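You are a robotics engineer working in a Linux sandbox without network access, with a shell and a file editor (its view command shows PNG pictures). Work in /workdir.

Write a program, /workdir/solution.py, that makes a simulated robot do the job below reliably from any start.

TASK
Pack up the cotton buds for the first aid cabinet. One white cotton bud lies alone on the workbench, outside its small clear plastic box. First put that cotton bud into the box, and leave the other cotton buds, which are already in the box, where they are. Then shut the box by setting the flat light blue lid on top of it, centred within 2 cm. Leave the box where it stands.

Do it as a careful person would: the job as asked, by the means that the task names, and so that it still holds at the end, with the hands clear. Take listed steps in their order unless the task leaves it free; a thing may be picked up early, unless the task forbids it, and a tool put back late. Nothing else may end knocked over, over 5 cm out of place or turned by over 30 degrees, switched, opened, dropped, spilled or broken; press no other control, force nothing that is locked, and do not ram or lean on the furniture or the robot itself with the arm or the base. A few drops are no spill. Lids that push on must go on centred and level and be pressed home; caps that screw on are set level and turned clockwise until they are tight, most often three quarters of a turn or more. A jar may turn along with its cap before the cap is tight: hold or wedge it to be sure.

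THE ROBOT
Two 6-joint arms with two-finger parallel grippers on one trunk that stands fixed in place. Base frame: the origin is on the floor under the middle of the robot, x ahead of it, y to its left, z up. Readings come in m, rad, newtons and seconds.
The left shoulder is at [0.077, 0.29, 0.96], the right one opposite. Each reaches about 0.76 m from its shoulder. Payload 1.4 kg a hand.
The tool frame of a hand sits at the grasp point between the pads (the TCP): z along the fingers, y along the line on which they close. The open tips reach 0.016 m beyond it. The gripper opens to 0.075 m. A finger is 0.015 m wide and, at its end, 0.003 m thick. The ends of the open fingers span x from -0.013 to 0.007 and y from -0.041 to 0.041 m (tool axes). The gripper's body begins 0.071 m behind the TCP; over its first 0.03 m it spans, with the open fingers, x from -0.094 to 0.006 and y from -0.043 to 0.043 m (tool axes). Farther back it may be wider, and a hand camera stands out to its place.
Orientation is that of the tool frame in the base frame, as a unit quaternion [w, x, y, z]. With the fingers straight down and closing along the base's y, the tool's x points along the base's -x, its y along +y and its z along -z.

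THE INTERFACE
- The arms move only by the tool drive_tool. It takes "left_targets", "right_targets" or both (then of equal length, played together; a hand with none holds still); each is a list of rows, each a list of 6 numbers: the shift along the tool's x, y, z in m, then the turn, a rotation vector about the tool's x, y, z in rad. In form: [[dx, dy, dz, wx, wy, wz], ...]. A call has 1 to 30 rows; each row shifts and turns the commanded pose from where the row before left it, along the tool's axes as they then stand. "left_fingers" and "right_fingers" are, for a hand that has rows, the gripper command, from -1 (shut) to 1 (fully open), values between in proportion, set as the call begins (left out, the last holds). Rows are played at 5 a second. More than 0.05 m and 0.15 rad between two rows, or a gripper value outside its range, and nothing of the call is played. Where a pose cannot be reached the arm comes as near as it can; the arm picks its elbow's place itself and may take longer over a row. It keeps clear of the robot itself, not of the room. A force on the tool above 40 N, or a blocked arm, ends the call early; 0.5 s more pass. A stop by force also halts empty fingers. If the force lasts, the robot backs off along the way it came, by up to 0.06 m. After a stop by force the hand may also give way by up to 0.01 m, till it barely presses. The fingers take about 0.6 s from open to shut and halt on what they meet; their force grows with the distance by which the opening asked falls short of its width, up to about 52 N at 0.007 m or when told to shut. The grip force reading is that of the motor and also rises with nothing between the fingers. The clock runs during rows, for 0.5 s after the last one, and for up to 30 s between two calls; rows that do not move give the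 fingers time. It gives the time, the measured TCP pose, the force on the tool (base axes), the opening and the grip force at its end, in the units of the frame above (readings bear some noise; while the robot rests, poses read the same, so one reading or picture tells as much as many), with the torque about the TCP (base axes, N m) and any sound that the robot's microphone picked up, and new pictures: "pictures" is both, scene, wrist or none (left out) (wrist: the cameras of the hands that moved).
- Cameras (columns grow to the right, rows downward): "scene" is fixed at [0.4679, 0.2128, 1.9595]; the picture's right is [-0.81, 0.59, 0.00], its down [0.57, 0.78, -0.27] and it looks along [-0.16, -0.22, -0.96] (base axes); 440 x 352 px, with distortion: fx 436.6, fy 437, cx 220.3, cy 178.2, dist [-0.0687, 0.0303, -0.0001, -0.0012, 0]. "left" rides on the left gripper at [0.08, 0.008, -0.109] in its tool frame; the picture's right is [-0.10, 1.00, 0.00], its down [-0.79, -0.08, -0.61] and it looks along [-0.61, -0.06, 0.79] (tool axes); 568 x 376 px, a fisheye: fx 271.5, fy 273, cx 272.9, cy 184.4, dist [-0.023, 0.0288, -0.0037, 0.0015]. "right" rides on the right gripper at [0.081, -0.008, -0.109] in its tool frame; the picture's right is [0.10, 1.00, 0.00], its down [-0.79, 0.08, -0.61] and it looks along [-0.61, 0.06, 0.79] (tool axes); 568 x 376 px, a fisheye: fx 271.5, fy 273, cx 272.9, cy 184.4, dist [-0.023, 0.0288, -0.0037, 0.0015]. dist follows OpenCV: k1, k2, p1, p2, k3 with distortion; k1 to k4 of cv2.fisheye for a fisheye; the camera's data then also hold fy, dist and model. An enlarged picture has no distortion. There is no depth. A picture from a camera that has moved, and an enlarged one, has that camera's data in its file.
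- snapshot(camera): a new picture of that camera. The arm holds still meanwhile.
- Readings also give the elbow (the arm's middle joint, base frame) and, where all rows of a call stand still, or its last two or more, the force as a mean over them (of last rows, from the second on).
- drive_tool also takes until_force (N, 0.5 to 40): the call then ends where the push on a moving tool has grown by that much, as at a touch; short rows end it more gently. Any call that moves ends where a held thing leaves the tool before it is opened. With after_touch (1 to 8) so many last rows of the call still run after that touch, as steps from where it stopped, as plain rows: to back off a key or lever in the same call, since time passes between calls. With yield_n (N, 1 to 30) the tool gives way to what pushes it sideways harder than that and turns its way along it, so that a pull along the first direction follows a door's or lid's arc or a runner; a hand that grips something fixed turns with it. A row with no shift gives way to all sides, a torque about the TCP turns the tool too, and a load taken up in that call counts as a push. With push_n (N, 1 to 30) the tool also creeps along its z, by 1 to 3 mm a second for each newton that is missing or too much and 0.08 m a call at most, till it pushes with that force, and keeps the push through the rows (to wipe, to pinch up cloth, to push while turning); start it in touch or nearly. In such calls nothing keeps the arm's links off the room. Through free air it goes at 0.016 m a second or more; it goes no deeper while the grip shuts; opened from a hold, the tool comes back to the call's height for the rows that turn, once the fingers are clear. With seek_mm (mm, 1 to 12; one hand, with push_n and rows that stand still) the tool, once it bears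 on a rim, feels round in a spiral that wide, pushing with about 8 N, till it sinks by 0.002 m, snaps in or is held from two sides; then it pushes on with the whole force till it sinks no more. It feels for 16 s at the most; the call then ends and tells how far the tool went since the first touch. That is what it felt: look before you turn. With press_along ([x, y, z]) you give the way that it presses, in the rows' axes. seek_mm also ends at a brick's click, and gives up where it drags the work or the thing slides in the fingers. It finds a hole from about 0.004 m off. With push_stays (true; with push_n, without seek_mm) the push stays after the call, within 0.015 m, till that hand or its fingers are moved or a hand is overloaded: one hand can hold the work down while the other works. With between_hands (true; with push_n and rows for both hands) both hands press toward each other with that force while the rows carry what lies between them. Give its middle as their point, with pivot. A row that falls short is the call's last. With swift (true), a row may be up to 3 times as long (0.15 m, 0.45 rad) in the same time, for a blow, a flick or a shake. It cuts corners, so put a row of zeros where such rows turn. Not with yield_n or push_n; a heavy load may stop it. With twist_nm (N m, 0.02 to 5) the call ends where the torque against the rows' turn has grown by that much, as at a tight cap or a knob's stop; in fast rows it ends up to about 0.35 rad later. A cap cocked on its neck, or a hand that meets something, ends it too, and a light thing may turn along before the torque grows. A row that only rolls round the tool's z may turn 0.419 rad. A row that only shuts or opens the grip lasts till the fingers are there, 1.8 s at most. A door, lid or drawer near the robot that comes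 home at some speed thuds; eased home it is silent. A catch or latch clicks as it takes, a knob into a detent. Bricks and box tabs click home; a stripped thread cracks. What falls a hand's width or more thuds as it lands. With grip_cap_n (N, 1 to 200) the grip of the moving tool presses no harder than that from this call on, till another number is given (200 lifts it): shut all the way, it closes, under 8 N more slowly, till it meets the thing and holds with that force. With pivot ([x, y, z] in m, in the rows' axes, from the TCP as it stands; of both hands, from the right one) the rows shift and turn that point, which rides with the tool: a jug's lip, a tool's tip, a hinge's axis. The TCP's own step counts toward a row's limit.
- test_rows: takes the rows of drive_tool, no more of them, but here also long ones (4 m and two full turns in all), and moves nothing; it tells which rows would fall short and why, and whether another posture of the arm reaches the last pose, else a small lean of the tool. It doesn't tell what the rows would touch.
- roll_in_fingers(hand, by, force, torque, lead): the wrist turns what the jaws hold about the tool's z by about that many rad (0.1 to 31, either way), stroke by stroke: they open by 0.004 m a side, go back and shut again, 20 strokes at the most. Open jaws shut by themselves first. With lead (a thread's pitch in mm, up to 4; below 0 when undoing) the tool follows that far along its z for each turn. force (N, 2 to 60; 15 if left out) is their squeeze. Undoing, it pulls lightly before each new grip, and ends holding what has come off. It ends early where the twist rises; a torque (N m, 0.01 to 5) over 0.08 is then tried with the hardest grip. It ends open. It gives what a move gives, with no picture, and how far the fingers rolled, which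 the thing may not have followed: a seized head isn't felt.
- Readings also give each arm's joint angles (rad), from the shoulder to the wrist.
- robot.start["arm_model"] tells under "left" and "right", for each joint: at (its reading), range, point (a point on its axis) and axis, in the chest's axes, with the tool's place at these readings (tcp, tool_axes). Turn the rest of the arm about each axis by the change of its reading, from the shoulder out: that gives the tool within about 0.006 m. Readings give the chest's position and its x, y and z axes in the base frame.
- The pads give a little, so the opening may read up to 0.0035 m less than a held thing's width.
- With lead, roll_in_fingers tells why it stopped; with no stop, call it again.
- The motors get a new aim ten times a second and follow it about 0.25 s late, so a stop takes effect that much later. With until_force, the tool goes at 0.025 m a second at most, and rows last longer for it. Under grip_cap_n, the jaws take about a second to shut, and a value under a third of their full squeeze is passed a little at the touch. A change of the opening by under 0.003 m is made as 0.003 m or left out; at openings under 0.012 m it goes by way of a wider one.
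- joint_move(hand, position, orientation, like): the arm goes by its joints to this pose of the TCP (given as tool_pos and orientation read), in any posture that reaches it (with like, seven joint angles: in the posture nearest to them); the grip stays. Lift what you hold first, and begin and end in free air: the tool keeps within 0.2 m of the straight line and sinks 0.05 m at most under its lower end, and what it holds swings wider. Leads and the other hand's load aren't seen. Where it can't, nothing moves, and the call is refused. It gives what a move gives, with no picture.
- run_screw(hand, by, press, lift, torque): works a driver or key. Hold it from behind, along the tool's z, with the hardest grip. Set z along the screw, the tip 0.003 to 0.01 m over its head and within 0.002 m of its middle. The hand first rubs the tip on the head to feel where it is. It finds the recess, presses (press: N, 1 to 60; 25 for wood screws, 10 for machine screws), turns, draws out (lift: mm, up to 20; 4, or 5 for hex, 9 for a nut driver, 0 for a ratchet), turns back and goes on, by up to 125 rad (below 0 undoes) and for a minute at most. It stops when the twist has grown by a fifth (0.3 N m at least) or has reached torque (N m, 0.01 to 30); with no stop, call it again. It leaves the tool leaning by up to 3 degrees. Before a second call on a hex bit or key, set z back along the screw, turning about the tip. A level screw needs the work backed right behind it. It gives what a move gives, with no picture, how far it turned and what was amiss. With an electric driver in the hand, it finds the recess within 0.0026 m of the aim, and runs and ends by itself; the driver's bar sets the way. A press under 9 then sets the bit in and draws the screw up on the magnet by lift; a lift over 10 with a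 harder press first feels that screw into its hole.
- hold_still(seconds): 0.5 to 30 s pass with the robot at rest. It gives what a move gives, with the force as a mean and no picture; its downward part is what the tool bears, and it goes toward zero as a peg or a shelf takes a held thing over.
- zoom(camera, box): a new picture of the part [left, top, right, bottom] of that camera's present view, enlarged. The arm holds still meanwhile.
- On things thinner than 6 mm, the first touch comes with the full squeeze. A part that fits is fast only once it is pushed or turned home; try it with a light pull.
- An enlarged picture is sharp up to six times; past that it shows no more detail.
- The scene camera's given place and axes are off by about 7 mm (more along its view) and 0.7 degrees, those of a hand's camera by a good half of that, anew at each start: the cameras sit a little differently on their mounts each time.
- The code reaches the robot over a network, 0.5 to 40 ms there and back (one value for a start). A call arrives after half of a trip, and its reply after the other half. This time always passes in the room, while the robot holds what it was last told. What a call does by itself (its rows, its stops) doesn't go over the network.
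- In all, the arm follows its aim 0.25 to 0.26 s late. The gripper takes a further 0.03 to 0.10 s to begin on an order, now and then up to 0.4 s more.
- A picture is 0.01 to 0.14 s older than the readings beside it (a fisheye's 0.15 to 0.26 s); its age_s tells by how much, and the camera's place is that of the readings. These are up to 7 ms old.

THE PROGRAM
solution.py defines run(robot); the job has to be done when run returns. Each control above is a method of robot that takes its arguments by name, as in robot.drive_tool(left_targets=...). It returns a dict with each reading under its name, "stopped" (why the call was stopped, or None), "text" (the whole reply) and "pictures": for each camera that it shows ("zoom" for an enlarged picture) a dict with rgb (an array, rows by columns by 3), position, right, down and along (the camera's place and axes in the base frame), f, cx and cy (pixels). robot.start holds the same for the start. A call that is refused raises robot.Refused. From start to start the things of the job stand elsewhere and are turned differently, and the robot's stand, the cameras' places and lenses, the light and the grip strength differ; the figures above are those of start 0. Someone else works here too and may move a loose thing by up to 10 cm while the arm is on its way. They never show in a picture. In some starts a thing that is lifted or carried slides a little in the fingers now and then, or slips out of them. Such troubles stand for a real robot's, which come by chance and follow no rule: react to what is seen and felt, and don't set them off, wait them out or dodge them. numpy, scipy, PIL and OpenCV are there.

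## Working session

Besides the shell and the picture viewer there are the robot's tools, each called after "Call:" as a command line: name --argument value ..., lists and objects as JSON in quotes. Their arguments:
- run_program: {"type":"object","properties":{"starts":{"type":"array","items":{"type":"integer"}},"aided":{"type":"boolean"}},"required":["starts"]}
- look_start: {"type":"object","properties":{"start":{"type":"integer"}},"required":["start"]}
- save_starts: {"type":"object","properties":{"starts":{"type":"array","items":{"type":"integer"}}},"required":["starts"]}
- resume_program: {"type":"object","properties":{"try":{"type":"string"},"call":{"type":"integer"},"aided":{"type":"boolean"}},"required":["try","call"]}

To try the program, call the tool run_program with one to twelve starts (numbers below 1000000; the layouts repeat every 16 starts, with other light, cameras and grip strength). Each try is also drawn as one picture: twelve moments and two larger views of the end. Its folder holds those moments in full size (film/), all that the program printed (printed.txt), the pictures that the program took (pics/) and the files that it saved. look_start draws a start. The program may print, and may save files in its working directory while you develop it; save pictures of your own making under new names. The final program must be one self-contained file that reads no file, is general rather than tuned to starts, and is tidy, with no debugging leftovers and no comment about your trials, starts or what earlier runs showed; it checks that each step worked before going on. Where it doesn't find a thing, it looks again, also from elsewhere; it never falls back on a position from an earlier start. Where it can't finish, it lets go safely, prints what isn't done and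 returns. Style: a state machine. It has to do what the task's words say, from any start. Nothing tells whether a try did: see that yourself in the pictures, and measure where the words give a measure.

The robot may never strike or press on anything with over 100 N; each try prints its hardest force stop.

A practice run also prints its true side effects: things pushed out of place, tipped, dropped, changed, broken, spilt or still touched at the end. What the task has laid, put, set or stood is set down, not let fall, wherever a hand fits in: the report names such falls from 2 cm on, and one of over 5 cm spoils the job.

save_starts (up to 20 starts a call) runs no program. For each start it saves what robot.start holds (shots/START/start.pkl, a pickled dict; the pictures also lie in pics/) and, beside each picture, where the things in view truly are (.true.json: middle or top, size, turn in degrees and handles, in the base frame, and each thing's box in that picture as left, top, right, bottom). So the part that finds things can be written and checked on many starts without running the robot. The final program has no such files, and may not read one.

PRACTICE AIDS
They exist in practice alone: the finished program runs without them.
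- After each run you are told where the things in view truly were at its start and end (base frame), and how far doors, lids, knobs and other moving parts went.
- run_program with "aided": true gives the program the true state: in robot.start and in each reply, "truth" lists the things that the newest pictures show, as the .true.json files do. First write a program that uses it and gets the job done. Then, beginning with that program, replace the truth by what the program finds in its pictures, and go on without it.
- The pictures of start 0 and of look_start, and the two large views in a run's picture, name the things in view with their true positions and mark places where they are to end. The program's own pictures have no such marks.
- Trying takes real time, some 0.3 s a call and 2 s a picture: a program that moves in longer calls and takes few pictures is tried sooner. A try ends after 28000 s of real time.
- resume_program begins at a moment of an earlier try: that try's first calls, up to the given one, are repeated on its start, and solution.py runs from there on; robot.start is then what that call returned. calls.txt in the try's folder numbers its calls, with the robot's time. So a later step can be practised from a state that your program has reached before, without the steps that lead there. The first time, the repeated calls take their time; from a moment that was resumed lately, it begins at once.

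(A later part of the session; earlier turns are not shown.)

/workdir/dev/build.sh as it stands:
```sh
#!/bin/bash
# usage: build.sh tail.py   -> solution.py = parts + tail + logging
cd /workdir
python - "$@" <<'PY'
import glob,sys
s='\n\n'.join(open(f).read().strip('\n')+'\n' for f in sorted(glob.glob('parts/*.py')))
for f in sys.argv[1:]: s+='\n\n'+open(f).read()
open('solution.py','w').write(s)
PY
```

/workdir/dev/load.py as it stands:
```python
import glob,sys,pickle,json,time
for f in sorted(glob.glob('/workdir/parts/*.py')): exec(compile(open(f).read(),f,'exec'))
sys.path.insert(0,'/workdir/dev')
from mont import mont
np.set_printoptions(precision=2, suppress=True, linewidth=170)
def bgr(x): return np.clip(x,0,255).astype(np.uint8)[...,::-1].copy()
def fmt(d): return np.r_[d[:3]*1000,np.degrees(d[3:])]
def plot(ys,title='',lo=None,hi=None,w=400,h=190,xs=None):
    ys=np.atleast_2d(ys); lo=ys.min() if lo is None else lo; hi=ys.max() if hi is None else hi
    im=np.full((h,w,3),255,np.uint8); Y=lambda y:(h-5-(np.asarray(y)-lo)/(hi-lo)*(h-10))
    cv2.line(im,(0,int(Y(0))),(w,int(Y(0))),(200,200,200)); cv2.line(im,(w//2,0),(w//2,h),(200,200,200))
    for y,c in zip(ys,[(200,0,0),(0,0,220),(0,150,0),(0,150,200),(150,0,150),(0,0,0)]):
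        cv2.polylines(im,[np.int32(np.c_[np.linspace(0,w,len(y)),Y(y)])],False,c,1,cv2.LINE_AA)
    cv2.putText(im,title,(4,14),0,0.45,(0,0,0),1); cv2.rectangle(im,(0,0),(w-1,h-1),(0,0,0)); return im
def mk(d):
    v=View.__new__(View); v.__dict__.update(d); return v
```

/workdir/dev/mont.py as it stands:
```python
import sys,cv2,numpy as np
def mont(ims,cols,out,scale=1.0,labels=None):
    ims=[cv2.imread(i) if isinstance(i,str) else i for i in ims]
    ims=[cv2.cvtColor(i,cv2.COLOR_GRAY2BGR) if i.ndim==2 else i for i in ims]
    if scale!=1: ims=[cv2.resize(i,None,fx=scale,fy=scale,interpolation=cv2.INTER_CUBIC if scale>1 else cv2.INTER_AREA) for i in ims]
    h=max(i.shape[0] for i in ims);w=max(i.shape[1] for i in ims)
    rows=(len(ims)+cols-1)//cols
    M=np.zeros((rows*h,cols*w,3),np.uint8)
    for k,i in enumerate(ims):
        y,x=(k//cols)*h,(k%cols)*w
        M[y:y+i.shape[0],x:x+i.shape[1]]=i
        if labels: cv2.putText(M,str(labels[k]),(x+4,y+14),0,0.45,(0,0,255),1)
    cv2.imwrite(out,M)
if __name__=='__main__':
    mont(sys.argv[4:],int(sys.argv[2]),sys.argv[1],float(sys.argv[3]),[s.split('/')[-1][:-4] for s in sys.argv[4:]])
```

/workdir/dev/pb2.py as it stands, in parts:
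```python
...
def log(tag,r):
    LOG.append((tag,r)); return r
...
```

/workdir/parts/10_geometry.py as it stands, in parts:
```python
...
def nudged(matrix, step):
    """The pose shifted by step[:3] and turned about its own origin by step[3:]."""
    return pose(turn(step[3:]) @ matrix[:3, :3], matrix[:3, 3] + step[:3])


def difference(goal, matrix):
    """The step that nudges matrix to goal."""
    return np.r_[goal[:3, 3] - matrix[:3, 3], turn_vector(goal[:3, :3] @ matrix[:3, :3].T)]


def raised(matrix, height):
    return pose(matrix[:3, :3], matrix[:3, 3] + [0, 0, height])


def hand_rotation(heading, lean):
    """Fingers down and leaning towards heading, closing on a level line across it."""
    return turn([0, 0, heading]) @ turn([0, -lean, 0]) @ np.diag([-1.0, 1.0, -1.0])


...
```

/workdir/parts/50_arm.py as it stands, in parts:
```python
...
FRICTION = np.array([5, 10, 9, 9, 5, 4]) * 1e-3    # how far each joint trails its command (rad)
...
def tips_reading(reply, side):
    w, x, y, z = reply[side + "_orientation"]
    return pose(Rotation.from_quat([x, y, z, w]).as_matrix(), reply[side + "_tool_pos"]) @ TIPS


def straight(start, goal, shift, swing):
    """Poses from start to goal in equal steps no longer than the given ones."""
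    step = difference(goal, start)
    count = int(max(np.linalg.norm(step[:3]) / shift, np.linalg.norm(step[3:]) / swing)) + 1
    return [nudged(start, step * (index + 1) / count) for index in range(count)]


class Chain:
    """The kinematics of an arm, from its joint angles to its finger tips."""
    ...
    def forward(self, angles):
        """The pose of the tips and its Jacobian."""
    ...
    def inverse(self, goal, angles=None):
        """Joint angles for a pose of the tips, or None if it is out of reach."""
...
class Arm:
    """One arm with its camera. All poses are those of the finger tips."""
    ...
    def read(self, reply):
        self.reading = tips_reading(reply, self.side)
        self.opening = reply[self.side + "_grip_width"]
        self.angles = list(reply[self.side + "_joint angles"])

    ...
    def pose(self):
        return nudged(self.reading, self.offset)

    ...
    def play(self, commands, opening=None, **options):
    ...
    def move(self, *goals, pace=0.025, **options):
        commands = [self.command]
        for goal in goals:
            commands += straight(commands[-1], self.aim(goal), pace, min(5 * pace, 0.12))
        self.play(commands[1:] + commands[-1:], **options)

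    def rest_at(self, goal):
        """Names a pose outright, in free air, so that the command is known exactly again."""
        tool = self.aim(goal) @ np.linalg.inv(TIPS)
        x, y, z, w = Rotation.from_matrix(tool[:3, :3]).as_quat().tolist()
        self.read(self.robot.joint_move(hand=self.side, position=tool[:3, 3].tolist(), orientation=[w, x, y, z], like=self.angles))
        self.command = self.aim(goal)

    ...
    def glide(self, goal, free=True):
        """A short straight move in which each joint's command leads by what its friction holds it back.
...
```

View /tmp/m.png

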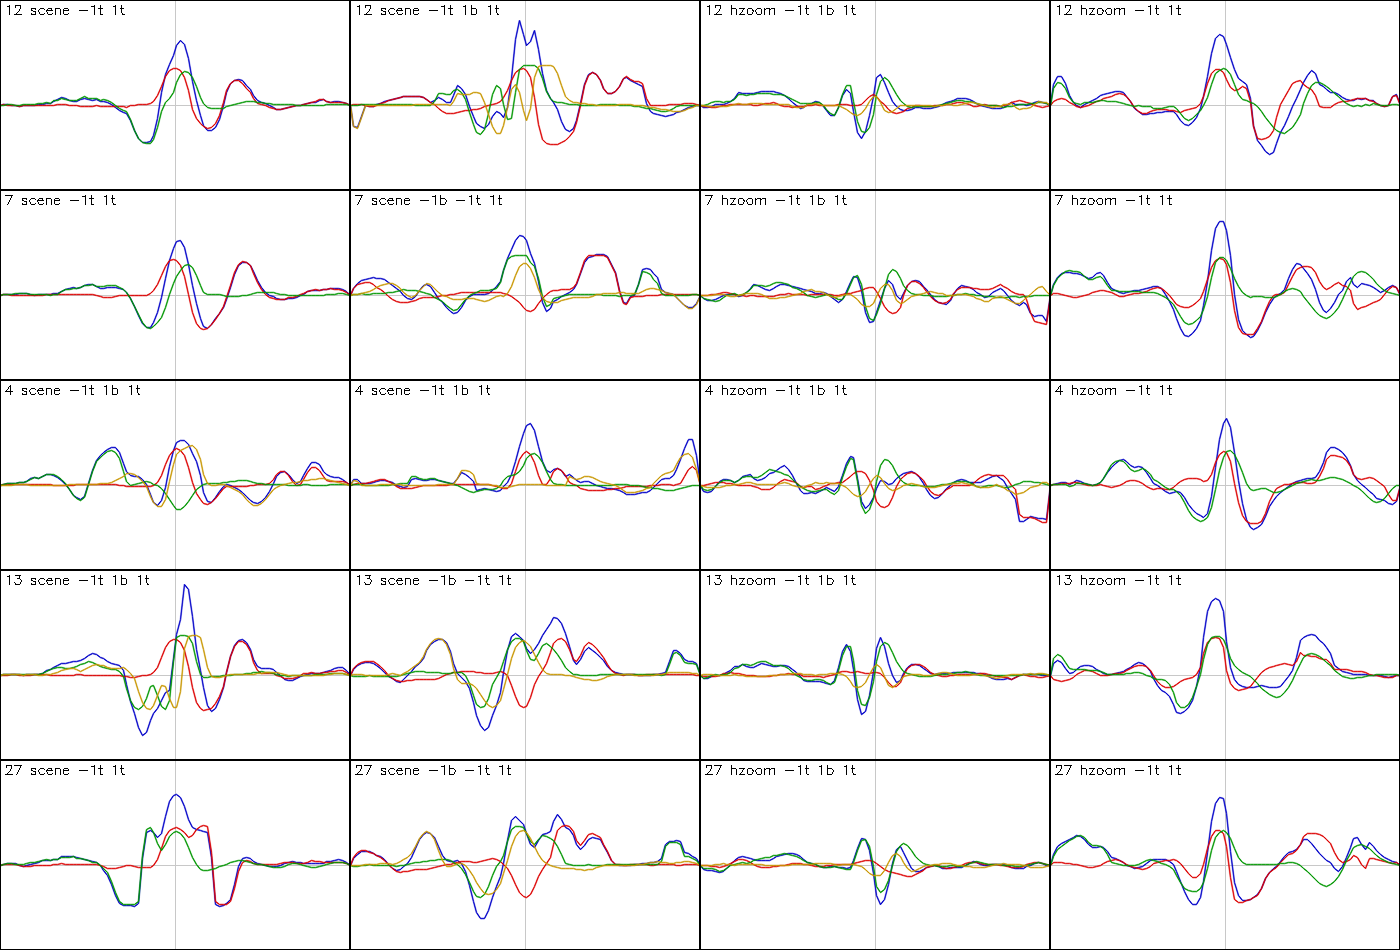

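```bash
cd /workdir; cat > dev/gl.py <<'E'
exec(open('dev/load.py').read())
np.set_printoptions(precision=1,suppress=True,linewidth=220,formatter={'float':lambda x:'%6.1f'%x})
L=pickle.load(open(sys.argv[1]+'/log.pkl','rb'))
ch={s:Chain(L[0][2],s) for s in('left','right')}
for i,(n,k,d) in enumerate(L):
    if n=='note' and k['tag']=='glide':
        side,a,g,e,leads,kw=d[:6];c=ch[side]
        qa=c.inverse(a);qg=c.inverse(g,qa);qe=c.inverse(e,qg)
        tr=qg-qa;lead=leads[(tr>0).astype(int),np.arange(6)]*(abs(tr)>0.001)
        print(i,'travel',tr*1e3,'lead',lead*1e3,'err',(qe-qg)*1e3,'xyz',(e-g)[:3,3]*1e3)
print(leads*1e3)
E
python dev/gl.py runs/009_start0; cat dev/pb2.py | head -60
```

```text
28 travel [   2.5   34.4   14.8  -60.3    3.0   14.0] lead [   5.0   10.0    9.0   -9.0    5.0    4.0] err [  -2.3    0.6   -3.1    3.8   -1.4   -3.0] xyz [   0.6    0.6    0.4]
30 travel [   2.3   33.1   21.2  -55.6    1.3    3.0] lead [   6.2    9.7   10.6  -10.9    5.7    5.5] err [   0.1  -10.0    1.7    5.1   -0.4   -0.2] xyz [  -0.2   -0.0    3.2]
36 travel [  -0.0  -79.4  -54.4  133.8   -0.0   -0.0] lead [  -0.0  -10.0   -9.0    9.0   -0.0   -0.0] err [   1.8    3.2    2.3   -3.7    1.1    2.4] xyz [  -0.7   -0.4   -1.7]
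45 travel [   1.1   14.5   28.4  -27.3   -7.3   -2.6] lead [   6.2    9.7   10.6  -10.9   -5.0   -4.0] err [  -0.5   11.4  -18.3   11.0   -2.1    1.9] xyz [   0.1   -0.4   -1.1]
50 travel [  -3.8    9.2   48.7  -58.3    2.7   -2.0] lead [  -5.0    4.7   15.1  -15.4    5.7   -4.9] err [   4.3   -7.7    7.3    1.3    3.3    1.3] xyz [  -2.2   -0.4    1.8]
52 travel [  -4.3    7.7   -7.4   -1.3   -3.3   -1.3] lead [  -7.1    8.6  -10.2  -16.0   -4.0   -5.6] err [   0.2   -3.2   -1.2   -5.9    0.8   -2.0] xyz [   1.7   -1.7    2.4]
54 travel [  -0.2    3.2    1.2    5.9   -0.8    2.0] lead [  -0.0   10.2   11.4   10.9   -0.0    5.5] err [  -1.2    0.7  -10.6   15.2    2.5    4.0] xyz [  -0.1    1.5    2.0]
56 travel [   1.2   -0.7   10.6  -15.2   -2.5   -4.0] lead [   6.4   -0.0   15.9  -13.1   -4.3   -4.6] err [  -0.3    3.1  -16.6   15.3    2.2   -0.4] xyz [   0.6    0.2    2.5]
58 travel [   0.3   -3.1   16.6  -15.3   -2.2    0.4] lead [   0.0  -11.6   20.4  -17.6   -5.4    0.0] err [   0.4   -0.6  -10.1   10.4    0.2   -1.8] xyz [   0.1   -0.3    2.8]
86 travel [  -9.6   26.2   31.1  -56.8   -2.8   -8.0] lead [  -7.2    9.9   24.9  -22.1   -5.5   -4.4] err [   1.8   -6.4    6.1   -2.7    0.5   -1.8] xyz [  -0.9   -0.3    1.5]
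88 travel [  -1.8   30.5    8.4  -35.8   -0.5    1.8] lead [  -8.2   13.1   21.8  -20.7   -0.0    3.5] err [   3.0   -6.4    2.8    7.7    1.9    2.6] xyz [  -2.0    0.1    1.7]
94 travel [  -0.0  -60.3  -47.8  108.0   -0.0   -0.0] lead [  -0.0  -11.3   -9.6    6.4   -0.0   -0.0] err [   0.1    7.2   -1.2   -0.1   -0.1   -0.8] xyz [  -0.5    0.4   -3.2]
103 travel [ -60.5   68.1  -84.2   74.1 -195.3   11.1] lead [  -8.2   13.1   -9.0    6.4   -5.8    3.5] err [   0.1    4.5    1.7   -8.9    4.1    3.9] xyz [   1.0   -0.3   -2.6]
105 travel [  -0.1   -4.5   -1.7    8.9   -4.1   -3.9] lead [  -0.0  -14.9   -9.9   10.9   -7.8   -3.5] err [  -2.2    4.1   -2.9    2.0   -4.5   -2.6] xyz [   0.3    0.5   -1.1]
110 travel [   0.7    3.7  -19.9   22.3   12.0    0.8] lead [   0.0   10.8   -8.4    9.9    4.1    0.0] err [  -1.8   -2.9   -4.7    4.6   -3.2    0.8] xyz [   0.8   -0.1    2.9]
112 travel [   1.8    2.8    4.8   -4.6    3.2   -0.8] lead [   6.6   12.3   21.8  -20.7    5.6   -0.0] err [   1.2    1.7   -0.8    0.2    2.1    1.0] xyz [  -0.3   -0.2   -0.8]
117 travel [   1.6    1.6   25.4  -34.3    0.2    2.2] lead [   6.0   11.4   22.2  -20.8    0.0    1.5] err [   0.4   -0.1    2.1   -4.7    0.8    1.3] xyz [   0.3   -0.4   -0.3]
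122 travel [  -6.4  -37.3  101.2 -109.0  -42.1   22.6] lead [  -8.2  -17.0   22.2  -20.8   -5.6    1.5] err [  -2.4   -5.0    6.2   -2.2    0.3   -2.0] xyz [   0.7    1.3    0.8]
127 travel [  57.1  -23.6   46.8  -34.2  164.0  -33.6] lead [   6.0  -17.0   22.2  -20.8    4.6   -2.2] err [  -3.6   -7.2    7.7   -6.0   -9.9   -0.4] xyz [   0.2    0.2    2.3]
132 travel [   4.2   -7.2  -59.8   82.7   19.7   -2.9] lead [   6.0  -17.0   -6.1    7.6    4.6   -2.2] err [  -1.4    1.5    5.5   -1.6   -2.4    1.2] xyz [  -0.9    1.3   -2.4]
137 travel [ -60.4    9.9   17.0  -20.7 -168.0   20.2] lead [  -8.2   11.4   22.2  -20.8   -5.6    1.5] err [  -0.8    3.3   13.9   -5.8   -1.4   -0.8] xyz [  -2.4    2.3   -5.7]
139 travel [   0.8   -3.3  -14.0    5.8    1.4    0.8] lead [   0.0  -17.7   -8.9    8.4    5.8    0.0] err [  -2.8    0.0    0.5    1.1   -0.8   -2.5] xyz [   0.9    1.2   -0.2]
141 travel [   2.8   -0.1   -0.5   -1.2    0.8    2.5] lead [   6.7   -0.0   -0.0  -17.9    0.0    1.9] err [   0.7   -0.3   -1.6   -4.7   -1.8   -0.4] xyz [   0.7   -1.5    1.2]
143 travel [  -0.7    0.3    1.6    4.7    1.8    0.4] lead [  -0.0    0.0   17.7    7.8    6.2    0.0] err [  -0.0   -2.7   12.1    1.2    3.4    2.0] xyz [  -2.3    2.7   -2.8]
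145 travel [   0.0    2.7  -12.1   -1.2   -3.4   -2.0] lead [   0.0    9.7   -9.1  -15.5   -4.9   -2.8] err [  -0.4   -1.3    6.7   -9.7    0.8    1.4] xyz [   0.5   -0.0   -0.7]
150 travel [   0.7   20.5  -50.1   56.5   -3.0  -13.5] lead [   0.0   10.4  -12.4    7.2   -5.3   -3.5] err [  -0.8   -9.5    4.0   -3.7    2.0    6.0] xyz [   1.0   -0.2    3.9]
152 travel [   0.8    9.5   -4.0    3.7   -2.0   -6.0] lead [   0.0   15.1  -14.4    9.1   -6.3   -5.5] err [   0.2   -1.6   -1.8    1.3    1.7    3.0] xyz [   0.3   -0.2    1.2]
157 travel [   0.4   12.8   11.7  -21.5   -5.0   -4.9] lead [   0.0   15.9   13.2  -11.0   -7.2   -7.0] err [   0.1    2.8    0.3   -1.5   -0.4    0.8] xyz [  -0.2    0.0   -1.4]
162 travel [  11.1   -7.7   14.0  -17.4    7.7   15.2] lead [   6.3  -17.8   13.2  -11.0    4.5    2.1] err [  -3.1    4.6    3.4   -7.6   -2.7   -1.9] xyz [   1.1    0.8   -2.8]
167 travel [  55.2  -36.2   60.0  -42.0  164.9  -28.1] lead [   6.3  -17.8   13.2  -11.0    4.5   -7.0] err [  -2.6   -4.6    3.8    2.5   -3.1   -4.9] xyz [   0.1    1.4    1.1]
[[  -7.8  -17.8  -13.5  -11.0   -7.2   -7.0]
 [   6.3   15.9   13.2    8.4    4.5    2.1]]
import numpy as np, pickle, cv2, os, time
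from scipy.spatial.transform import Rotation as Rot
np.set_printoptions(precision=4, suppress=True, linewidth=160)
LOG=[]
def quat_R(q): return Rot.from_quat([q[1],q[2],q[3],q[0]]).as_matrix()
def tool_R(psi,pitch):
    R0=np.diag([-1.,1,-1])
    return Rot.from_euler('z',psi,degrees=True).as_matrix()@Rot.from_euler('y',-pitch,degrees=True).as_matrix()@R0
class Arm:
    def __init__(s,robot,side):
        s.r=robot;s.side=side
        s.p=np.array(robot.start[side+'_tool_pos']);s.R=quat_R(robot.start[side+'_orientation'])
        s.last=robot.start
    def go(s,p,R,step=0.03,ang=0.12,tag='',settle=2,**kw):
        p=np.array(p,float)
        rv=Rot.from_matrix(s.R.T@R).as_rotvec()
        n=int(max(1,np.ceil(np.linalg.norm(p-s.p)/step),np.ceil(np.linalg.norm(rv)/ang)))
        rows=[];Rc=s.R.copy();d=(p-s.p)/n
        for i in range(n):
            rows.append([float(x) for x in list(Rc.T@d)+list(rv/n)])
            Rc=Rc@Rot.from_rotvec(rv/n).as_matrix()
        rows+=[[0.]*6]*settle
        while rows:
            k=dict(kw);k[s.side+'_targets']=rows[:30];rows=rows[30:]
            r=s.r.drive_tool(**k)
        s.p=p;s.R=R;s.last=r
        Rm=quat_R(r[s.side+'_orientation'])
        if 0: print(tag,'t',r['time'],'cmd',p,'err mm',1000*(np.array(r[s.side+'_tool_pos'])-p),'rot err deg',np.degrees(Rot.from_matrix(Rm@R.T).as_rotvec()),'F',r[s.side+'_wrist_force'],'w',r[s.side+'_grip_width'],'q',r[s.side+'_joint angles'],r['stopped'])
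        s.r.note(tag,(p,R))
        return r
def log(tag,r):
    LOG.append((tag,r)); return r
def save(): pickle.dump(LOG,open('log.pkl','wb'))
def project(pic,P):
    d=np.atleast_2d(P)-pic['position']
    c=np.stack([d@pic['right'],d@pic['down'],d@pic['along']],-1)
    if pic.get('model')=='fisheye':
        r=np.hypot(c[:,0],c[:,1]);th=np.arctan2(r,c[:,2]);k=pic['dist']
        td=th*(1+k[0]*th**2+k[1]*th**4+k[2]*th**6+k[3]*th**8)
        x=c[:,0]/r*td;y=c[:,1]/r*td
    else:
        x=c[:,0]/c[:,2];y=c[:,1]/c[:,2]
    return np.stack([pic['f']*x+pic['cx'],pic.get('fy',pic['f'])*y+pic['cy']],-1)
def truth(r,name):
    return [t for t in (r['truth'] if isinstance(r['truth'],list) else r['truth']['things']) if t['name']==name]
class Kin:
    def __init__(s,start,side):
        m=start['arm_model'][side];k=[0,1,3,4,5,6]
        C=np.array(start['chest axes']).T;c=np.array(start['chest position'])
        s.k=k;s.q0=np.array(m['at'])[k];s.lim=np.array(m['range'])[k]
        s.pt=np.array(m['point'])[k]@C.T+c;s.ax=np.array(m['axis'])[k]@C.T
        s.ax/=np.linalg.norm(s.ax,axis=1)[:,None]
        s.p0=np.array(start[side+'_tool_pos']);s.R0=quat_R(start[side+'_orientation'])
    def fk(s,q):
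        R=np.eye(3);t=np.zeros(3);A=[];P=[]
        Rs=Rot.from_rotvec(s.ax*(q-s.q0)[:,None]).as_matrix()
        for i in range(6):
            A.append(R@s.ax[i]);P.append(R@s.pt[i]+t)
            t=R@(s.pt[i]-Rs[i]@s.pt[i])+t;R=R@Rs[i]
        p=R@s.p0+t;A=np.array(A)
```

```bash
cd /workdir; cat > /tmp/v.py <<'E'
exec(open('dev/load.py').read())
np.set_printoptions(precision=1,suppress=True,linewidth=220,formatter={'float':lambda x:'%7.1f'%x})
L=pickle.load(open('runs/009_start0/log.pkl','rb'))
c=Chain(L[0][2],'left');print(c.limits.T*1e3)
for i,(n,k,d) in enumerate(L[:62]):
    if n=='drive_tool' and 'left_targets' in k and i>24:
        T=tips_reading(d,'left');q=np.array(d['left_joint angles'])[[0,1,3,4,5,6]]
        print(i,len(k['left_targets']),'q',q*1e3,'ik-q',(c.inverse(T,q)-q)*1e3,'F',np.array(d['left_wrist_force']),'p',T[:3,3]*1e3)
print(np.linalg.svd(c.forward(q)[1])[1]*1e3)
print(c.points*1e3)
E
python /tmp/v.py
```

```text
[[-2583.1 -1535.9    34.9 -1535.9    34.9 -2059.5]
 [ 3019.4  2059.5  3054.3  1535.9  3106.7  2059.5]]
27 6 q [  471.0   508.0  1906.0   339.0  1337.0  -485.0] ik-q [   -0.9    -0.5    -0.5     1.6    -0.6    -3.0] F [   -1.4    -0.3    -0.4] p [  418.1    96.7   794.5]
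29 6 q [  473.0   531.0  1929.0   290.0  1337.0  -485.0] ik-q [   -0.4    -0.5    -0.5     0.0     0.4    -0.2] F [   -4.5     1.8     1.4] p [  417.3    96.0   782.3]
31 1 q [  473.0   531.0  1929.0   290.0  1337.0  -485.0] ik-q [   -0.8    -0.3    -0.7     0.2     0.3    -0.5] F [   -3.2     2.4     1.1] p [  417.4    96.1   782.3]
34 7 q [  473.0   531.0  1927.0   288.0  1337.0  -485.0] ik-q [   -1.0     0.4    -0.9     3.9    -0.4    -3.5] F [   -2.4     1.3     1.3] p [  417.8    96.1   782.5]
35 10 q [  475.0   456.0  1874.0   421.0  1337.0  -485.0] ik-q [   -1.2    -0.8    -0.0     1.0     0.6    -1.1] F [   -3.1     1.5    -0.7] p [  417.1    95.7   818.9]
37 1 q [  475.0   456.0  1874.0   421.0  1337.0  -485.0] ik-q [   -1.5    -0.8    -0.5     1.5     0.5    -1.4] F [    0.8     0.2    -1.3] p [  417.2    95.8   819.0]
40 15 q [  824.0  1094.0   724.0   953.0  1281.0  -651.0] ik-q [   -1.0     3.7    -7.4     5.7     0.2    -0.2] F [   -6.2     7.0    -0.2] p [  425.7  -127.2   826.1]
41 1 q [  824.0  1094.0   724.0   953.0  1281.0  -651.0] ik-q [   -1.5     0.3    -0.6     0.2    -1.7     0.0] F [   -5.6     7.3    -0.3] p [  425.7  -127.3   826.2]
44 6 q [  824.0  1117.0   738.0   932.0  1271.0  -651.0] ik-q [   -0.8     3.2    -4.6     4.9    -1.0    -0.7] F [   -4.1     2.9    -2.5] p [  422.7  -127.1   810.2]
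46 1 q [  826.0  1119.0   738.0   932.0  1271.0  -651.0] ik-q [   -1.6     0.7    -2.8     3.2    -0.6     0.5] F [   -2.9     3.3    -1.3] p [  422.2  -127.5   810.0]
49 6 q [  826.0  1121.0   794.0   876.0  1276.0  -649.0] ik-q [   -1.1     0.2    -2.8     2.2     0.4    -2.2] F [   -6.5     6.1    -1.6] p [  422.2  -126.2   795.0]
51 4 q [  822.0  1126.0   782.0   871.0  1274.0  -653.0] ik-q [   -1.2    -0.3     0.6     0.1    -0.1    -1.5] F [   -3.7     4.0     0.4] p [  426.1  -127.5   795.6]
53 4 q [  820.0  1129.0   773.0   892.0  1276.0  -648.0] ik-q [   -0.6     0.6     0.3     0.2    -0.4    -0.5] F [    1.9    -2.7    -0.3] p [  424.3  -124.3   795.2]
55 4 q [  820.0  1129.0   773.0   887.0  1276.0  -653.0] ik-q [    0.3     3.0    -5.7     5.3    -0.7     0.2] F [    0.0    -0.7    -0.4] p [  425.0  -125.6   795.7]
57 4 q [  822.0  1127.0   775.0   885.0  1274.0  -653.0] ik-q [   -1.0     1.4    -1.2     2.4    -0.7    -1.3] F [   -4.6     4.2    -0.6] p [  424.5  -126.1   796.0]
59 1 q [  822.0  1127.0   775.0   885.0  1274.0  -653.0] ik-q [   -0.6     1.9    -2.2     2.8    -0.6    -0.9] F [   -3.3     4.1     0.0] p [  424.4  -126.3   796.0]
[ 1885.6  1447.5  1006.3   370.1   320.0    53.4]
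[[   60.1   300.0   919.2]
 [   77.3   289.8   960.1]
 [  135.3   255.4  1215.3]
 [  351.6   126.9  1233.3]
 [  385.9   106.6  1159.5]
 [  352.0   126.4  1124.0]]
```

```bash
cd /workdir; cat > dev/probe_creep.py <<'E'
import pickle
np.set_printoptions(precision=1,suppress=True,linewidth=220,formatter={'float':lambda x:'%6.1f'%x})
W=np.array([1,1,1,.1,.1,.1])
def joints(arm): return np.array(arm.angles)[[0,1,3,4,5,6]]
def creep(arm,goal,low,rows=2):
    q=joints(arm);J=arm.chain.forward(q)[1]*W[:,None]
    e=difference(goal,arm.reading)*W
    travel=np.linalg.solve(J.T@J+0.01**2*np.eye(6),J.T@e)
    qc=arm.chain.inverse(arm.command,q);pull=qc-q
    way=np.sign(travel)
    lead=np.where(np.abs(travel)>0.0008,way*np.maximum(way*pull,low),pull-travel)
    n=int(np.linalg.norm(e[:3])/0.006)+1
    cs=[arm.chain.forward(q+travel*(i+1)/n+lead)[0] for i in range(n)]
    arm.play(cs+cs[-1:]*(rows-1))
    return travel,lead,joints(arm)-q
def run(robot):
    out=open('out.txt','w');rng=np.random.default_rng(0);log=[]
    arm=Arm(robot,'left');other=Arm(robot,'right');other.move(pose(hand_rotation(0,.3),(0.27,-.47,1.0)),pace=.04)
    for place,lean in (((0.425,-0.127,0.87),25),((0.38,-0.07,0.87),35)):
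      base=pose(hand_rotation(-np.pi/2,np.radians(lean)),place)
      arm.move(raised(base,0.05),base,pace=.03);arm.rest_at(base)
      goals=[nudged(base,np.r_[rng.uniform(-1,1,3)*(.004,.004,.008),rng.normal(0,.01,3)]) for _ in range(8)]
      for method in 'AB':
        for g in goals:
            for it in range(5):
                q0=joints(arm)
                if method=='A': arm.glide(g);x=()
                else: x=creep(arm,g,0.7*FRICTION)
                e=difference(arm.reading,g)
                log.append((place,method,it,e,x,arm.command,joints(arm),q0))
                print(method,it,np.r_[e[:3]*1e3,np.degrees(e[3:])],*[v*1e3 for v in x],file=out)
    pickle.dump(log,open('log.pkl','wb'))
E
dev/build.sh dev/probe_creep.py
```

```text
(no output)
```

Call:
run_program --starts '[0]' --aided true

```text
start 0: the program crashed; ended at 6 s after 2 calls; force stops 0; side effects: none; picture: runs/010_start0/film.png
truly, at the start (base frame, m): cotton bud middle [0.42, 0.1, 0.782], turned -60.0 degrees; cotton bud box middle [0.43, -0.12, 0.791], turned -90.0 degrees; cotton bud box lid middle [0.469, -0.006, 0.784], turned 0.0 degrees; wax applicator middle [0.49, 0.17, 0.807], turned -90.0 degrees; cotton bud middle [0.409, -0.12, 0.784], turned -90.0 degrees; cotton bud middle [0.415, -0.122, 0.784], turned -90.0 degrees; cotton bud middle [0.421, -0.118, 0.784], turned -90.0 degrees; cotton bud middle [0.433, -0.121, 0.784], turned -90.0 degrees; cotton bud middle [0.439, -0.118, 0.784], turned -90.0 degrees; cotton bud middle [0.445, -0.122, 0.784], turned -90.0 degrees; cotton bud middle [0.451, -0.119, 0.784], turned -90.0 degrees; wax tin middle [0.52, 0.3, 0.797], turned -90.0 degrees; bandage roll middle [0.53, -0.06, 0.805];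 bandage roll middle [0.54, -0.135, 0.805]; box of gauze pads middle [0.65, 0.11, 0.832], turned -96.0 degrees; box of gauze pads middle [0.67, 0.22, 0.832], turned -82.0 degrees
truly, at the end (base frame, m): cotton bud middle [0.42, 0.1, 0.782], turned -60.0 degrees; cotton bud box middle [0.43, -0.12, 0.791], turned -90.0 degrees; cotton bud box lid middle [0.469, -0.006, 0.784], turned 0.0 degrees; cotton bud middle [0.421, -0.118, 0.784], turned -90.0 degrees; cotton bud middle [0.409, -0.12, 0.784], turned -90.0 degrees; cotton bud middle [0.415, -0.122, 0.784], turned -90.0 degrees; cotton bud middle [0.433, -0.121, 0.784], turned -90.0 degrees; cotton bud middle [0.439, -0.118, 0.784], turned -90.0 degrees; cotton bud middle [0.445, -0.122, 0.784], turned -90.0 degrees; cotton bud middle [0.451, -0.119, 0.784], turned -90.0 degrees; bandage roll middle [0.53, -0.06, 0.805]; bandage roll middle [0.54, -0.135, 0.805]; lid middle [0.65, -0.08, 0.87], turned -90.0 degrees; pill bottle middle [0.65, -0.08, 0.828], turned -90.0 degrees; wax applicator middle [0.49, 0.17, 0.807], turned -90.0 degrees; antiseptic tube middle [0.67, 0.01, 0.836], turned -90.0 degrees
Traceback (most recent call last):
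  File "solution.py", line 1293, in run
    arm.move(raised(base,0.05),base,pace=.03);arm.rest_at(base)
    ~~~~~~~~^^^^^^^^^^^^^^^^^^^^^^^^^^^^^^^^^
  File "solution.py", line 805, in move
    self.play(commands[1:] + commands[-1:], **options)
    ~~~~~~~~~^^^^^^^^^^^^^^^^^^^^^^^^^^^^^^^^^^^^^^^^^
  File "solution.py", line 799, in play
    raise Trouble(f"the {self.side} arm stopped short: {reply['stopped'] or 'out of reach'}")
<run_path>.Trouble: the left arm stopped short: out of reach
```

```bash
cd /workdir; sed -i 's/((0.425,-0.127,0.87),25),((0.38,-0.07,0.87),35)/((0.425,-0.127,0.85),30),((0.38,-0.07,0.85),35)/; s/arm.move(raised(base,0.05),base,pace=.03)/arm.move(nudged(base,np.array([-.03,.08,.04,0,0,0])),base,pace=.03)/' dev/probe_creep.py; dev/build.sh dev/probe_creep.py
```

```text
(no output)
```

Call:
run_program --starts '[0]' --aided true

```text
start 0: the program ran to its end; ended at 203 s after 165 calls; force stops 0; side effects: none; picture: runs/011_start0/film.png
truly, at the start (base frame, m): cotton bud middle [0.42, 0.1, 0.782], turned -60.0 degrees; cotton bud box middle [0.43, -0.12, 0.791], turned -90.0 degrees; cotton bud box lid middle [0.469, -0.006, 0.784], turned 0.0 degrees; wax applicator middle [0.49, 0.17, 0.807], turned -90.0 degrees; cotton bud middle [0.409, -0.12, 0.784], turned -90.0 degrees; cotton bud middle [0.415, -0.122, 0.784], turned -90.0 degrees; cotton bud middle [0.421, -0.118, 0.784], turned -90.0 degrees; cotton bud middle [0.433, -0.121, 0.784], turned -90.0 degrees; cotton bud middle [0.439, -0.118, 0.784], turned -90.0 degrees; cotton bud middle [0.445, -0.122, 0.784], turned -90.0 degrees; cotton bud middle [0.451, -0.119, 0.784], turned -90.0 degrees; wax tin middle [0.52, 0.3, 0.797], turned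 -90.0 degrees; bandage roll middle [0.53, -0.06, 0.805]; bandage roll middle [0.54, -0.135, 0.805]; box of gauze pads middle [0.65, 0.11, 0.832], turned -96.0 degrees; box of gauze pads middle [0.67, 0.22, 0.832], turned -82.0 degrees
truly, at the end (base frame, m): cotton bud middle [0.42, 0.1, 0.782], turned -60.0 degrees; cotton bud box middle [0.43, -0.12, 0.791], turned -90.0 degrees; cotton bud box lid middle [0.469, -0.006, 0.784], turned 0.0 degrees; cotton bud middle [0.409, -0.12, 0.784], turned -90.0 degrees; cotton bud middle [0.415, -0.122, 0.784], turned -90.0 degrees; cotton bud middle [0.421, -0.118, 0.784], turned -90.0 degrees; cotton bud middle [0.433, -0.121, 0.784], turned -90.0 degrees; cotton bud middle [0.439, -0.118, 0.784], turned -90.0 degrees; cotton bud middle [0.445, -0.122, 0.784], turned -90.0 degrees; cotton bud middle [0.451, -0.119, 0.784], turned -90.0 degrees; bandage roll middle [0.53, -0.06, 0.805]; bandage roll middle [0.54, -0.135, 0.805]; wax applicator middle [0.49, 0.17, 0.807], turned -90.0 degrees; lid middle [0.65, -0.08, 0.87], turned -90.0 degrees; pill bottle middle [0.65, -0.08, 0.828], turned -90.0 degrees; antiseptic tube middle [0.67, 0.01, 0.836], turned -90.0 degrees
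```

```bash
cd /workdir; cat > dev/cr.py <<'E'
import pickle,sys,numpy as np,itertools
L=pickle.load(open(sys.argv[1]+'/log.pkl','rb'))
for pl in dict.fromkeys(l[0] for l in L):
  for m in dict.fromkeys(l[1] for l in L):
    print(pl,m,end=': ')
    for it in range(8):
        E=np.array([l[3] for l in L if l[:3]==(pl,m,it)])
        if len(E): print('xy %.1f z %.1f r %.2f |'%(np.sqrt((E[:,:2]**2).sum(1).mean())*1e3,np.sqrt((E[:,2]**2).mean())*1e3,np.degrees(np.sqrt((E[:,3:]**2).sum(1).mean()))),end=' ')
    print()
E
python dev/cr.py runs/011_start0; grep ^B runs/011_start0/out.txt | head -25
```

```text
(0.425, -0.127, 0.85) A: xy 1.5 z 3.4 r 0.53 | xy 1.2 z 2.6 r 0.31 | xy 1.6 z 3.9 r 0.38 | xy 1.9 z 3.9 r 0.50 | xy 1.4 z 1.9 r 0.28 | 
(0.425, -0.127, 0.85) B: xy 3.0 z 5.4 r 0.88 | xy 1.0 z 3.0 r 0.35 | xy 1.8 z 2.3 r 0.46 | xy 2.5 z 3.1 r 0.52 | xy 2.7 z 3.8 r 0.68 | 
(0.38, -0.07, 0.85) A: xy 1.5 z 2.6 r 0.53 | xy 1.2 z 1.3 r 0.26 | xy 1.1 z 1.1 r 0.25 | xy 1.4 z 1.3 r 0.26 | xy 0.9 z 0.8 r 0.20 | 
(0.38, -0.07, 0.85) B: xy 1.0 z 2.7 r 0.46 | xy 1.6 z 1.7 r 0.43 | xy 1.9 z 1.5 r 0.39 | xy 1.4 z 0.8 r 0.29 | xy 1.9 z 1.5 r 0.46 | 
B 0 [  -2.0    2.1   -6.9    0.6    0.7    0.2] [   4.1   -4.2   17.3  -21.9   11.3  -17.7] [   3.5   -7.0    6.3   -6.3    3.5   -2.8] [   5.0   -2.0   33.0  -28.0   12.0  -14.0]
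B 1 [   0.3    0.2   -2.1    0.2    0.1    0.1] [   0.6   -8.9   -7.0    0.2    1.0   -3.3] [   2.0   -9.2   -9.4   -0.4    3.5   -6.5] [  -2.0    0.0  -12.0    2.0    0.0   -4.0]
B 2 [  -0.7   -0.3   -0.2   -0.4   -0.1   -0.0] [   0.3   -6.6    5.1   -1.9   -1.1   -1.1] [   4.3  -18.1    6.3   -6.3   -3.5   -5.8] [   2.0  -19.0   30.0  -21.0   -3.0    0.0]
B 3 [  -0.0   -0.4    4.4   -0.3   -0.3   -0.1] [  -0.3   10.5  -22.4   17.4    2.6   -1.1] [   2.9    7.0  -18.6   12.8    3.5   -6.9] [   0.0    3.0  -25.0   23.0    1.0   -1.0]
B 4 [   1.6   -2.6    3.7   -0.5   -0.5   -0.1] [  -0.3    9.6   -2.5   -0.9    1.3    2.0] [   2.9   14.5  -16.0   -6.3    5.1    2.8] [   0.0    9.0  -12.0   -5.0    0.0    1.0]
B 0 [  -2.2    1.6   -6.1    0.7    0.6    0.1] [  -8.6  -32.4   43.9   -4.2  -11.9   -7.1] [  -3.5   -7.0    6.3   -6.3   -3.5   -2.8] [  -7.0  -30.0   58.0  -11.0  -10.0   -7.0]
B 1 [   0.8   -1.2   -2.0    0.1   -0.2   -0.1] [  -1.7   -8.7   -3.5   -2.6   -2.9   -2.4] [  -5.1   -9.4   -7.8   -6.3   -5.4   -2.9] [   0.0   -1.0   -7.0   -7.0    2.0    0.0]
B 2 [  -0.6    2.2   -1.0    0.0    0.2    0.1] [  -1.4   -7.8    6.6    2.4   -2.6    0.6] [  -6.7  -17.2    6.3    6.3  -10.3   -6.0] [  -4.0  -16.0   24.0   -3.0   -4.0    0.0]
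B 3 [  -3.5    2.5   -1.0    0.6    0.3   -0.2] [   2.8    6.8  -16.1    5.2    2.6    0.3] [   3.5    7.0  -11.1   11.7    3.5   -5.7] [   6.0    0.0   -1.0   10.0    4.0   -3.0]
B 4 [   2.3   -1.8    5.1   -0.6   -0.6   -0.0] [  -2.3    8.2  -15.9   -4.6   -2.3    2.1] [  -3.5   13.8  -26.2   -6.3   -3.5    2.8] [  -4.0    3.0  -23.0   -7.0   -4.0    2.0]
B 0 [   0.4    0.4   -0.3   -0.5   -0.6    0.2] [   6.1   43.1  -76.8   48.1    3.8    2.6] [   3.5   19.0  -19.1    6.3    3.5    2.9] [   5.0   30.0  -51.0   26.0    7.0    1.0]
B 1 [   0.1   -0.1   -0.6   -0.2   -0.2   -0.0] [   0.3   20.5  -42.7   33.3   -2.4   -1.3] [   4.3   32.1  -44.9   28.4   -3.5   -2.8] [   2.0   19.0  -36.0   28.0   -2.0    0.0]
B 2 [  -0.2   -0.0    0.7    0.1    0.0   -0.2] [  -0.0    5.0  -12.7   10.6    0.2    0.7] [   2.7   33.6  -51.6   33.7   -4.1   -4.7] [   0.0   14.0  -35.0   28.0    0.0   -1.0]
B 3 [  -0.7    0.3   -3.4    0.0    0.1    0.2] [  -0.3   -2.9    8.6   -7.6    0.6    2.6] [   2.9   -7.0    6.3   -6.3   -4.5    2.8] [  -2.0  -10.0   38.0  -30.0   -3.0    3.0]
B 4 [  -1.3    0.6   -0.4    0.2    0.1   -0.1] [  -0.5    3.3  -19.5   15.2   -0.7   -3.2] [   5.1    7.0  -23.1   16.1   -0.2   -2.8] [   2.0    0.0  -14.0   16.0    2.0   -3.0]
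B 0 [  -2.5    2.9   -7.4    0.6    0.7   -0.1] [   6.6  -10.6   57.7  -35.8   19.3    7.7] [   3.5   -7.0    6.3   -6.3    3.5    2.8] [   5.0  -13.0   87.0  -50.0   17.0    7.0]
B 1 [   1.1   -0.7    4.5   -0.3   -0.4   -0.1] [   0.8   -4.6  -16.9    4.2    1.7    2.3] [   4.3   -7.0  -23.0    7.9    5.8    3.5] [   2.0   -7.0  -26.0    8.0    4.0    0.0]
B 2 [  -0.1   -1.4    0.9   -0.4    0.0   -0.0] [   0.0    6.0    4.4   -2.2   -1.2    2.0] [   3.1    7.0    6.3   -6.3   -3.5    5.8] [   0.0    2.0    9.0   -7.0   -6.0    1.0]
B 3 [   0.4   -0.6    0.5   -0.2   -0.2   -0.1] [  -0.3    1.5   -1.0    4.5    4.2   -1.8] [   3.4   11.0   -6.3    6.3    3.5   -2.8] [   0.0    0.0    0.0    0.0    4.0    0.0]
B 4 [  -0.6    0.3    0.4    0.3    0.1   -0.1] [  -0.2    2.1   -3.2    4.9    0.5    0.8] [   3.3   12.5   -7.3   10.8    3.2   -5.4] [   0.0   12.0  -25.0   25.0    0.0   -3.0]
B 0 [  -1.2    1.5   -4.0    0.4    0.6    0.0] [ -10.0  -20.6  -13.4   12.8  -20.8   -1.0] [  -3.5   -7.0   -6.3    6.3   -3.5   -2.8] [ -10.0  -14.0  -12.0   15.0  -21.0    0.0]
B 1 [   0.1   -1.4   -0.9   -0.1   -0.3   -0.3] [   0.9   -6.9   -0.1   -4.6    1.7   -0.7] [   3.5  -13.6   -7.6   -6.3    3.5   -3.2] [   3.0   -5.0    0.0  -10.0    3.0   -4.0]
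B 2 [   1.0   -0.3    2.1   -0.1   -0.4    0.0] [  -2.0   -1.0   -2.4    7.0   -0.5    4.2] [  -3.5  -15.6   -7.7    6.3    2.7    2.8] [  -3.0   -5.0    0.0    5.0    0.0    4.0]
B 3 [  -1.1    1.0    0.9   -0.1    0.4    0.2] [  -0.2    4.0   -0.3    2.2   -3.0    0.4] [  -2.4    7.0   -9.8    8.3   -3.5    2.7] [   0.0    0.0    2.0    5.0   -5.0    3.0]
B 4 [  -0.1   -2.3    0.7   -0.3   -0.4   -0.2] [   1.7    3.6   -3.1   -3.7    5.1   -3.6] [   3.5   11.0  -12.1   -6.3    3.5   -2.8] [   5.0    2.0    2.0  -12.0    5.0   -3.0]
```

```bash
cd /workdir; cat > /tmp/v.py <<'E'
exec(open('dev/load.py').read())
np.set_printoptions(precision=0,suppress=True,linewidth=220,formatter={'float':lambda x:'%5.0f'%x})
st=pickle.load(open('runs/009_start0/log.pkl','rb'))[0][2];c=Chain(st,'left')
L=pickle.load(open('runs/011_start0/log.pkl','rb'))
prev=None
for pl,m,it,e,x,cmd,q,q0 in L:
    if m=='B' and pl[0]<0.4:
        qc=c.inverse(cmd,q)
        if prev is not None: print(it,'dcmd',(qc-prev)*1e3,'moved',(q-q0)*1e3,'pull',(qc-q)*1e3, 'q3 %.2f'%q[2])
        prev=qc
E
python /tmp/v.py
```

```text
1 dcmd [   -7   -11    13   -10    -3     9] moved [   -5    -7    18   -11    -9    12] pull [   -1   -18    11   -10    -2     6] q3 1.56
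2 dcmd [    6    -3   -20    -0     7   -13] moved [    3    -9    -2    -7     4    -4] pull [    2   -13    -7    -3     1    -3] q3 1.56
3 dcmd [   -7    25    -3    17    -5    -2] moved [   -3     2     0    11     0     0] pull [   -3    10   -10     3    -4    -6] q3 1.56
4 dcmd [    8     4    -2   -13     0    -1] moved [    5     0    -4    -2     0    -1] pull [    1    15    -8    -8    -4    -6] q3 1.55
0 dcmd [   14    35   -33    24    27   -10] moved [    9    40   -35    10    14   -13] pull [    5    10    -6     6     9    -3] q3 1.52
1 dcmd [    0   -20     0    -0     5     7] moved [    0    -2    -5     9     5     0] pull [    5    -8    -1    -3     8     5] q3 1.51
2 dcmd [    1    -2    11   -10    -0     2] moved [    1     0     2     0     0     0] pull [    5   -11     7   -13     8     6] q3 1.51
3 dcmd [    0    -2     3    -6    -0    -0] moved [    0     0     0    -9     0     0] pull [    5   -13    11   -10     8     6] q3 1.51
4 dcmd [    0    -1     1    20     0     0] moved [    2    -3    12     6     5     0] pull [    3   -11    -1     3     3     6] q3 1.53
0 dcmd [  -18    28     8   -33   -32     6] moved [  -12     1     4   -27   -24     7] pull [   -2    17     4    -2    -5     6] q3 1.53
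1 dcmd [   -0    10   -12    11    -1     0] moved [   -4    13     0     4    -4     0] pull [    2    13    -8     5    -2     6] q3 1.53
2 dcmd [    6   -22    -4     3     9    -0] moved [    6    -2   -11    12     0     0] pull [    1    -7    -1    -4     7     6] q3 1.52
3 dcmd [   -0    -0    15   -14     4   -10] moved [    0     0     9   -17     7     0] pull [    1    -7     4    -1     4    -4] q3 1.53
4 dcmd [   -0    -1   -12    12   -12    -2] moved [    0     0     0     5    -7    -3] pull [    1    -8    -7     6    -1    -3] q3 1.53
0 dcmd [  -15   -37    60   -37    -9    12] moved [   -9   -28    40   -21     0     3] pull [   -4   -17    13   -10   -10     6] q3 1.57
1 dcmd [   -3    -8     7    -6    -6     1] moved [   -4   -14    16   -12    -7     4] pull [   -3   -12     4    -4    -8     4] q3 1.58
2 dcmd [    8    22   -18    15    13     2] moved [    4     2   -11    14     2     2] pull [    1     8    -3    -3     3     3] q3 1.57
3 dcmd [   -6     1    14   -14     0    -9] moved [   -2     0     4    -7     2    -4] pull [   -3    10     7   -10     1    -1] q3 1.58
4 dcmd [    0     2     0    -2    -8     0] moved [    0     0     0     0     0     2] pull [   -3    11     7   -11    -7    -3] q3 1.58
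0 dcmd [   -3    31   -83    96    -6   -25] moved [   -5    35   -70    82   -11   -23] pull [   -1     7    -5     3    -2    -5] q3 1.51
1 dcmd [    7    -0    -4   -10    11    -2] moved [    3     0    -5     0     5    -5] pull [    3     7    -4    -7     4    -2] q3 1.50
2 dcmd [   -8    -0     0    -0    -0     8] moved [   -3     0    -4     0     0     2] pull [   -1     7    -0    -7     4     4] q3 1.50
3 dcmd [    8    -0     9    -0     0     0] moved [    5     0     0    -2     0     1] pull [    1     7     9    -5     4     3] q3 1.50
4 dcmd [   -6    -0     3    13     1    -0] moved [   -3     0     5    10     4     0] pull [   -2     7     7    -2     2     3] q3 1.50
0 dcmd [   16    10   -53    20    25     7] moved [   10     5   -40    18    21     6] pull [    4    12    -6     0     6     4] q3 1.46
1 dcmd [   -0     7    -3    -8     2    -8] moved [    0     7    -1    -5     5     0] pull [    4    12    -7    -3     3    -4] q3 1.46
2 dcmd [    0    -0    -1    14    -9    -2] moved [    0     0     0     5    -2    -2] pull [    4    12    -8     6    -4    -4] q3 1.46
3 dcmd [   -0   -20    16   -15     0    -0] moved [    2    -2     0    -4     0     0] pull [    2    -6     7    -5    -4    -4] q3 1.46
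4 dcmd [   -8    -0   -15    15     0     8] moved [   -2     2    -4     9    -3     7] pull [   -4    -8    -4     1    -1    -3] q3 1.46
0 dcmd [    0   -26    64   -54    -5    24] moved [   -2   -21    59   -51    -2    16] pull [   -2   -13     1    -2    -5     6] q3 1.52
1 dcmd [    7    -6   -12    12    -0     2] moved [    4    -7     0     4     0     3] pull [    1   -12   -11     6    -5     4] q3 1.52
2 dcmd [   -8    -0     0   -17    -1    -0] moved [   -4    -2    -8    -2     0     4] pull [   -2   -10    -3    -9    -5     0] q3 1.51
3 dcmd [    8    19    14    -0    11    -6] moved [    4     2     8    -7     5     0] pull [    2     7     3    -2     1    -6] q3 1.52
4 dcmd [   -8     2   -14    17   -10    -5] moved [   -4     0    -7    16    -3    -9] pull [   -2     9    -4    -2    -6    -2] q3 1.51
0 dcmd [   -5    25    16   -26     0   -29] moved [   -5    17    11   -23    -2   -28] pull [   -2    17     1    -5    -4    -3] q3 1.52
1 dcmd [    0     9   -14    13     9     0] moved [    0    14    -5     9     2    -2] pull [   -2    12    -8    -1     3    -1] q3 1.52
2 dcmd [    7   -25     0   -15     0     6] moved [    4    -1    -9   -16     2     5] pull [    0   -12     1     0     1     1] q3 1.51
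3 dcmd [   -7    -5    16    10    -6    -6] moved [   -4    -7    19     6     0    -1] pull [   -3   -10    -2     4    -6    -5] q3 1.53
4 dcmd [   -0    20   -14    -0    -2    -2] moved [   -2     3   -14     7    -9    -6] pull [   -1     7    -2    -3     1    -1] q3 1.51
```

```bash
cd /workdir; cat > dev/probe_creep.py <<'E'
import pickle
W=np.array([1,1,1,.1,.1,.1])
def joints(arm): return np.array(arm.angles)[[0,1,3,4,5,6]]
def glide2(arm,goal,fr,dead,hold):
    q=arm.chain.inverse(arm.reading,joints(arm));J=arm.chain.forward(q)[1]*W[:,None]
    e=difference(goal,arm.reading)*W
    travel=np.linalg.solve(J.T@J+0.02**2*np.eye(6),J.T@e)
    lead=fr*np.sign(travel)*(np.abs(travel)>dead)
    step=arm.chain.forward(q)[1]@lead
    cs=[nudged(p,step) for p in straight(arm.reading,goal,0.006,0.03)]
    arm.play(cs+cs[-1:]*hold[0]+[goal]*hold[1])
    return travel,lead,joints(arm)-q
def run(robot):
    rng=np.random.default_rng(0);log=[]
    arm=Arm(robot,'left');other=Arm(robot,'right');other.move(pose(hand_rotation(0,.3),(0.27,-.47,1.0)),pace=.04)
    for place,lean in (((0.425,-0.127,0.85),35),((0.38,-0.07,0.85),35)):
      base=pose(hand_rotation(-np.pi/2,np.radians(lean)),place)
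      arm.move(nudged(base,np.array([-.03,.08,.04,0,0,0])),base,pace=.03);arm.rest_at(base)
      goals=[nudged(base,np.r_[rng.uniform(-1,1,3)*(.004,.004,.008),rng.normal(0,.01,3)]) for _ in range(8)]
      F2=np.array([3,13,6,5,4,4])*1e-3
      for method in 'ACDE':
        for g in goals:
            for it in range(3):
                q0=joints(arm)
                if method=='A': arm.glide(g);x=()
                elif method=='C': x=glide2(arm,g,F2,0.002,(2,1))
                elif method=='D': x=glide2(arm,g,F2,0.002,(1,0))
                elif method=='E': x=glide2(arm,g,F2*.75,0.003,(4,1))
                e=difference(arm.reading,g)
                log.append((place,method,it,e,x,arm.command,joints(arm),q0))
    pickle.dump(log,open('log.pkl','wb'))
E
dev/build.sh dev/probe_creep.py
```

```text
(no output)
```

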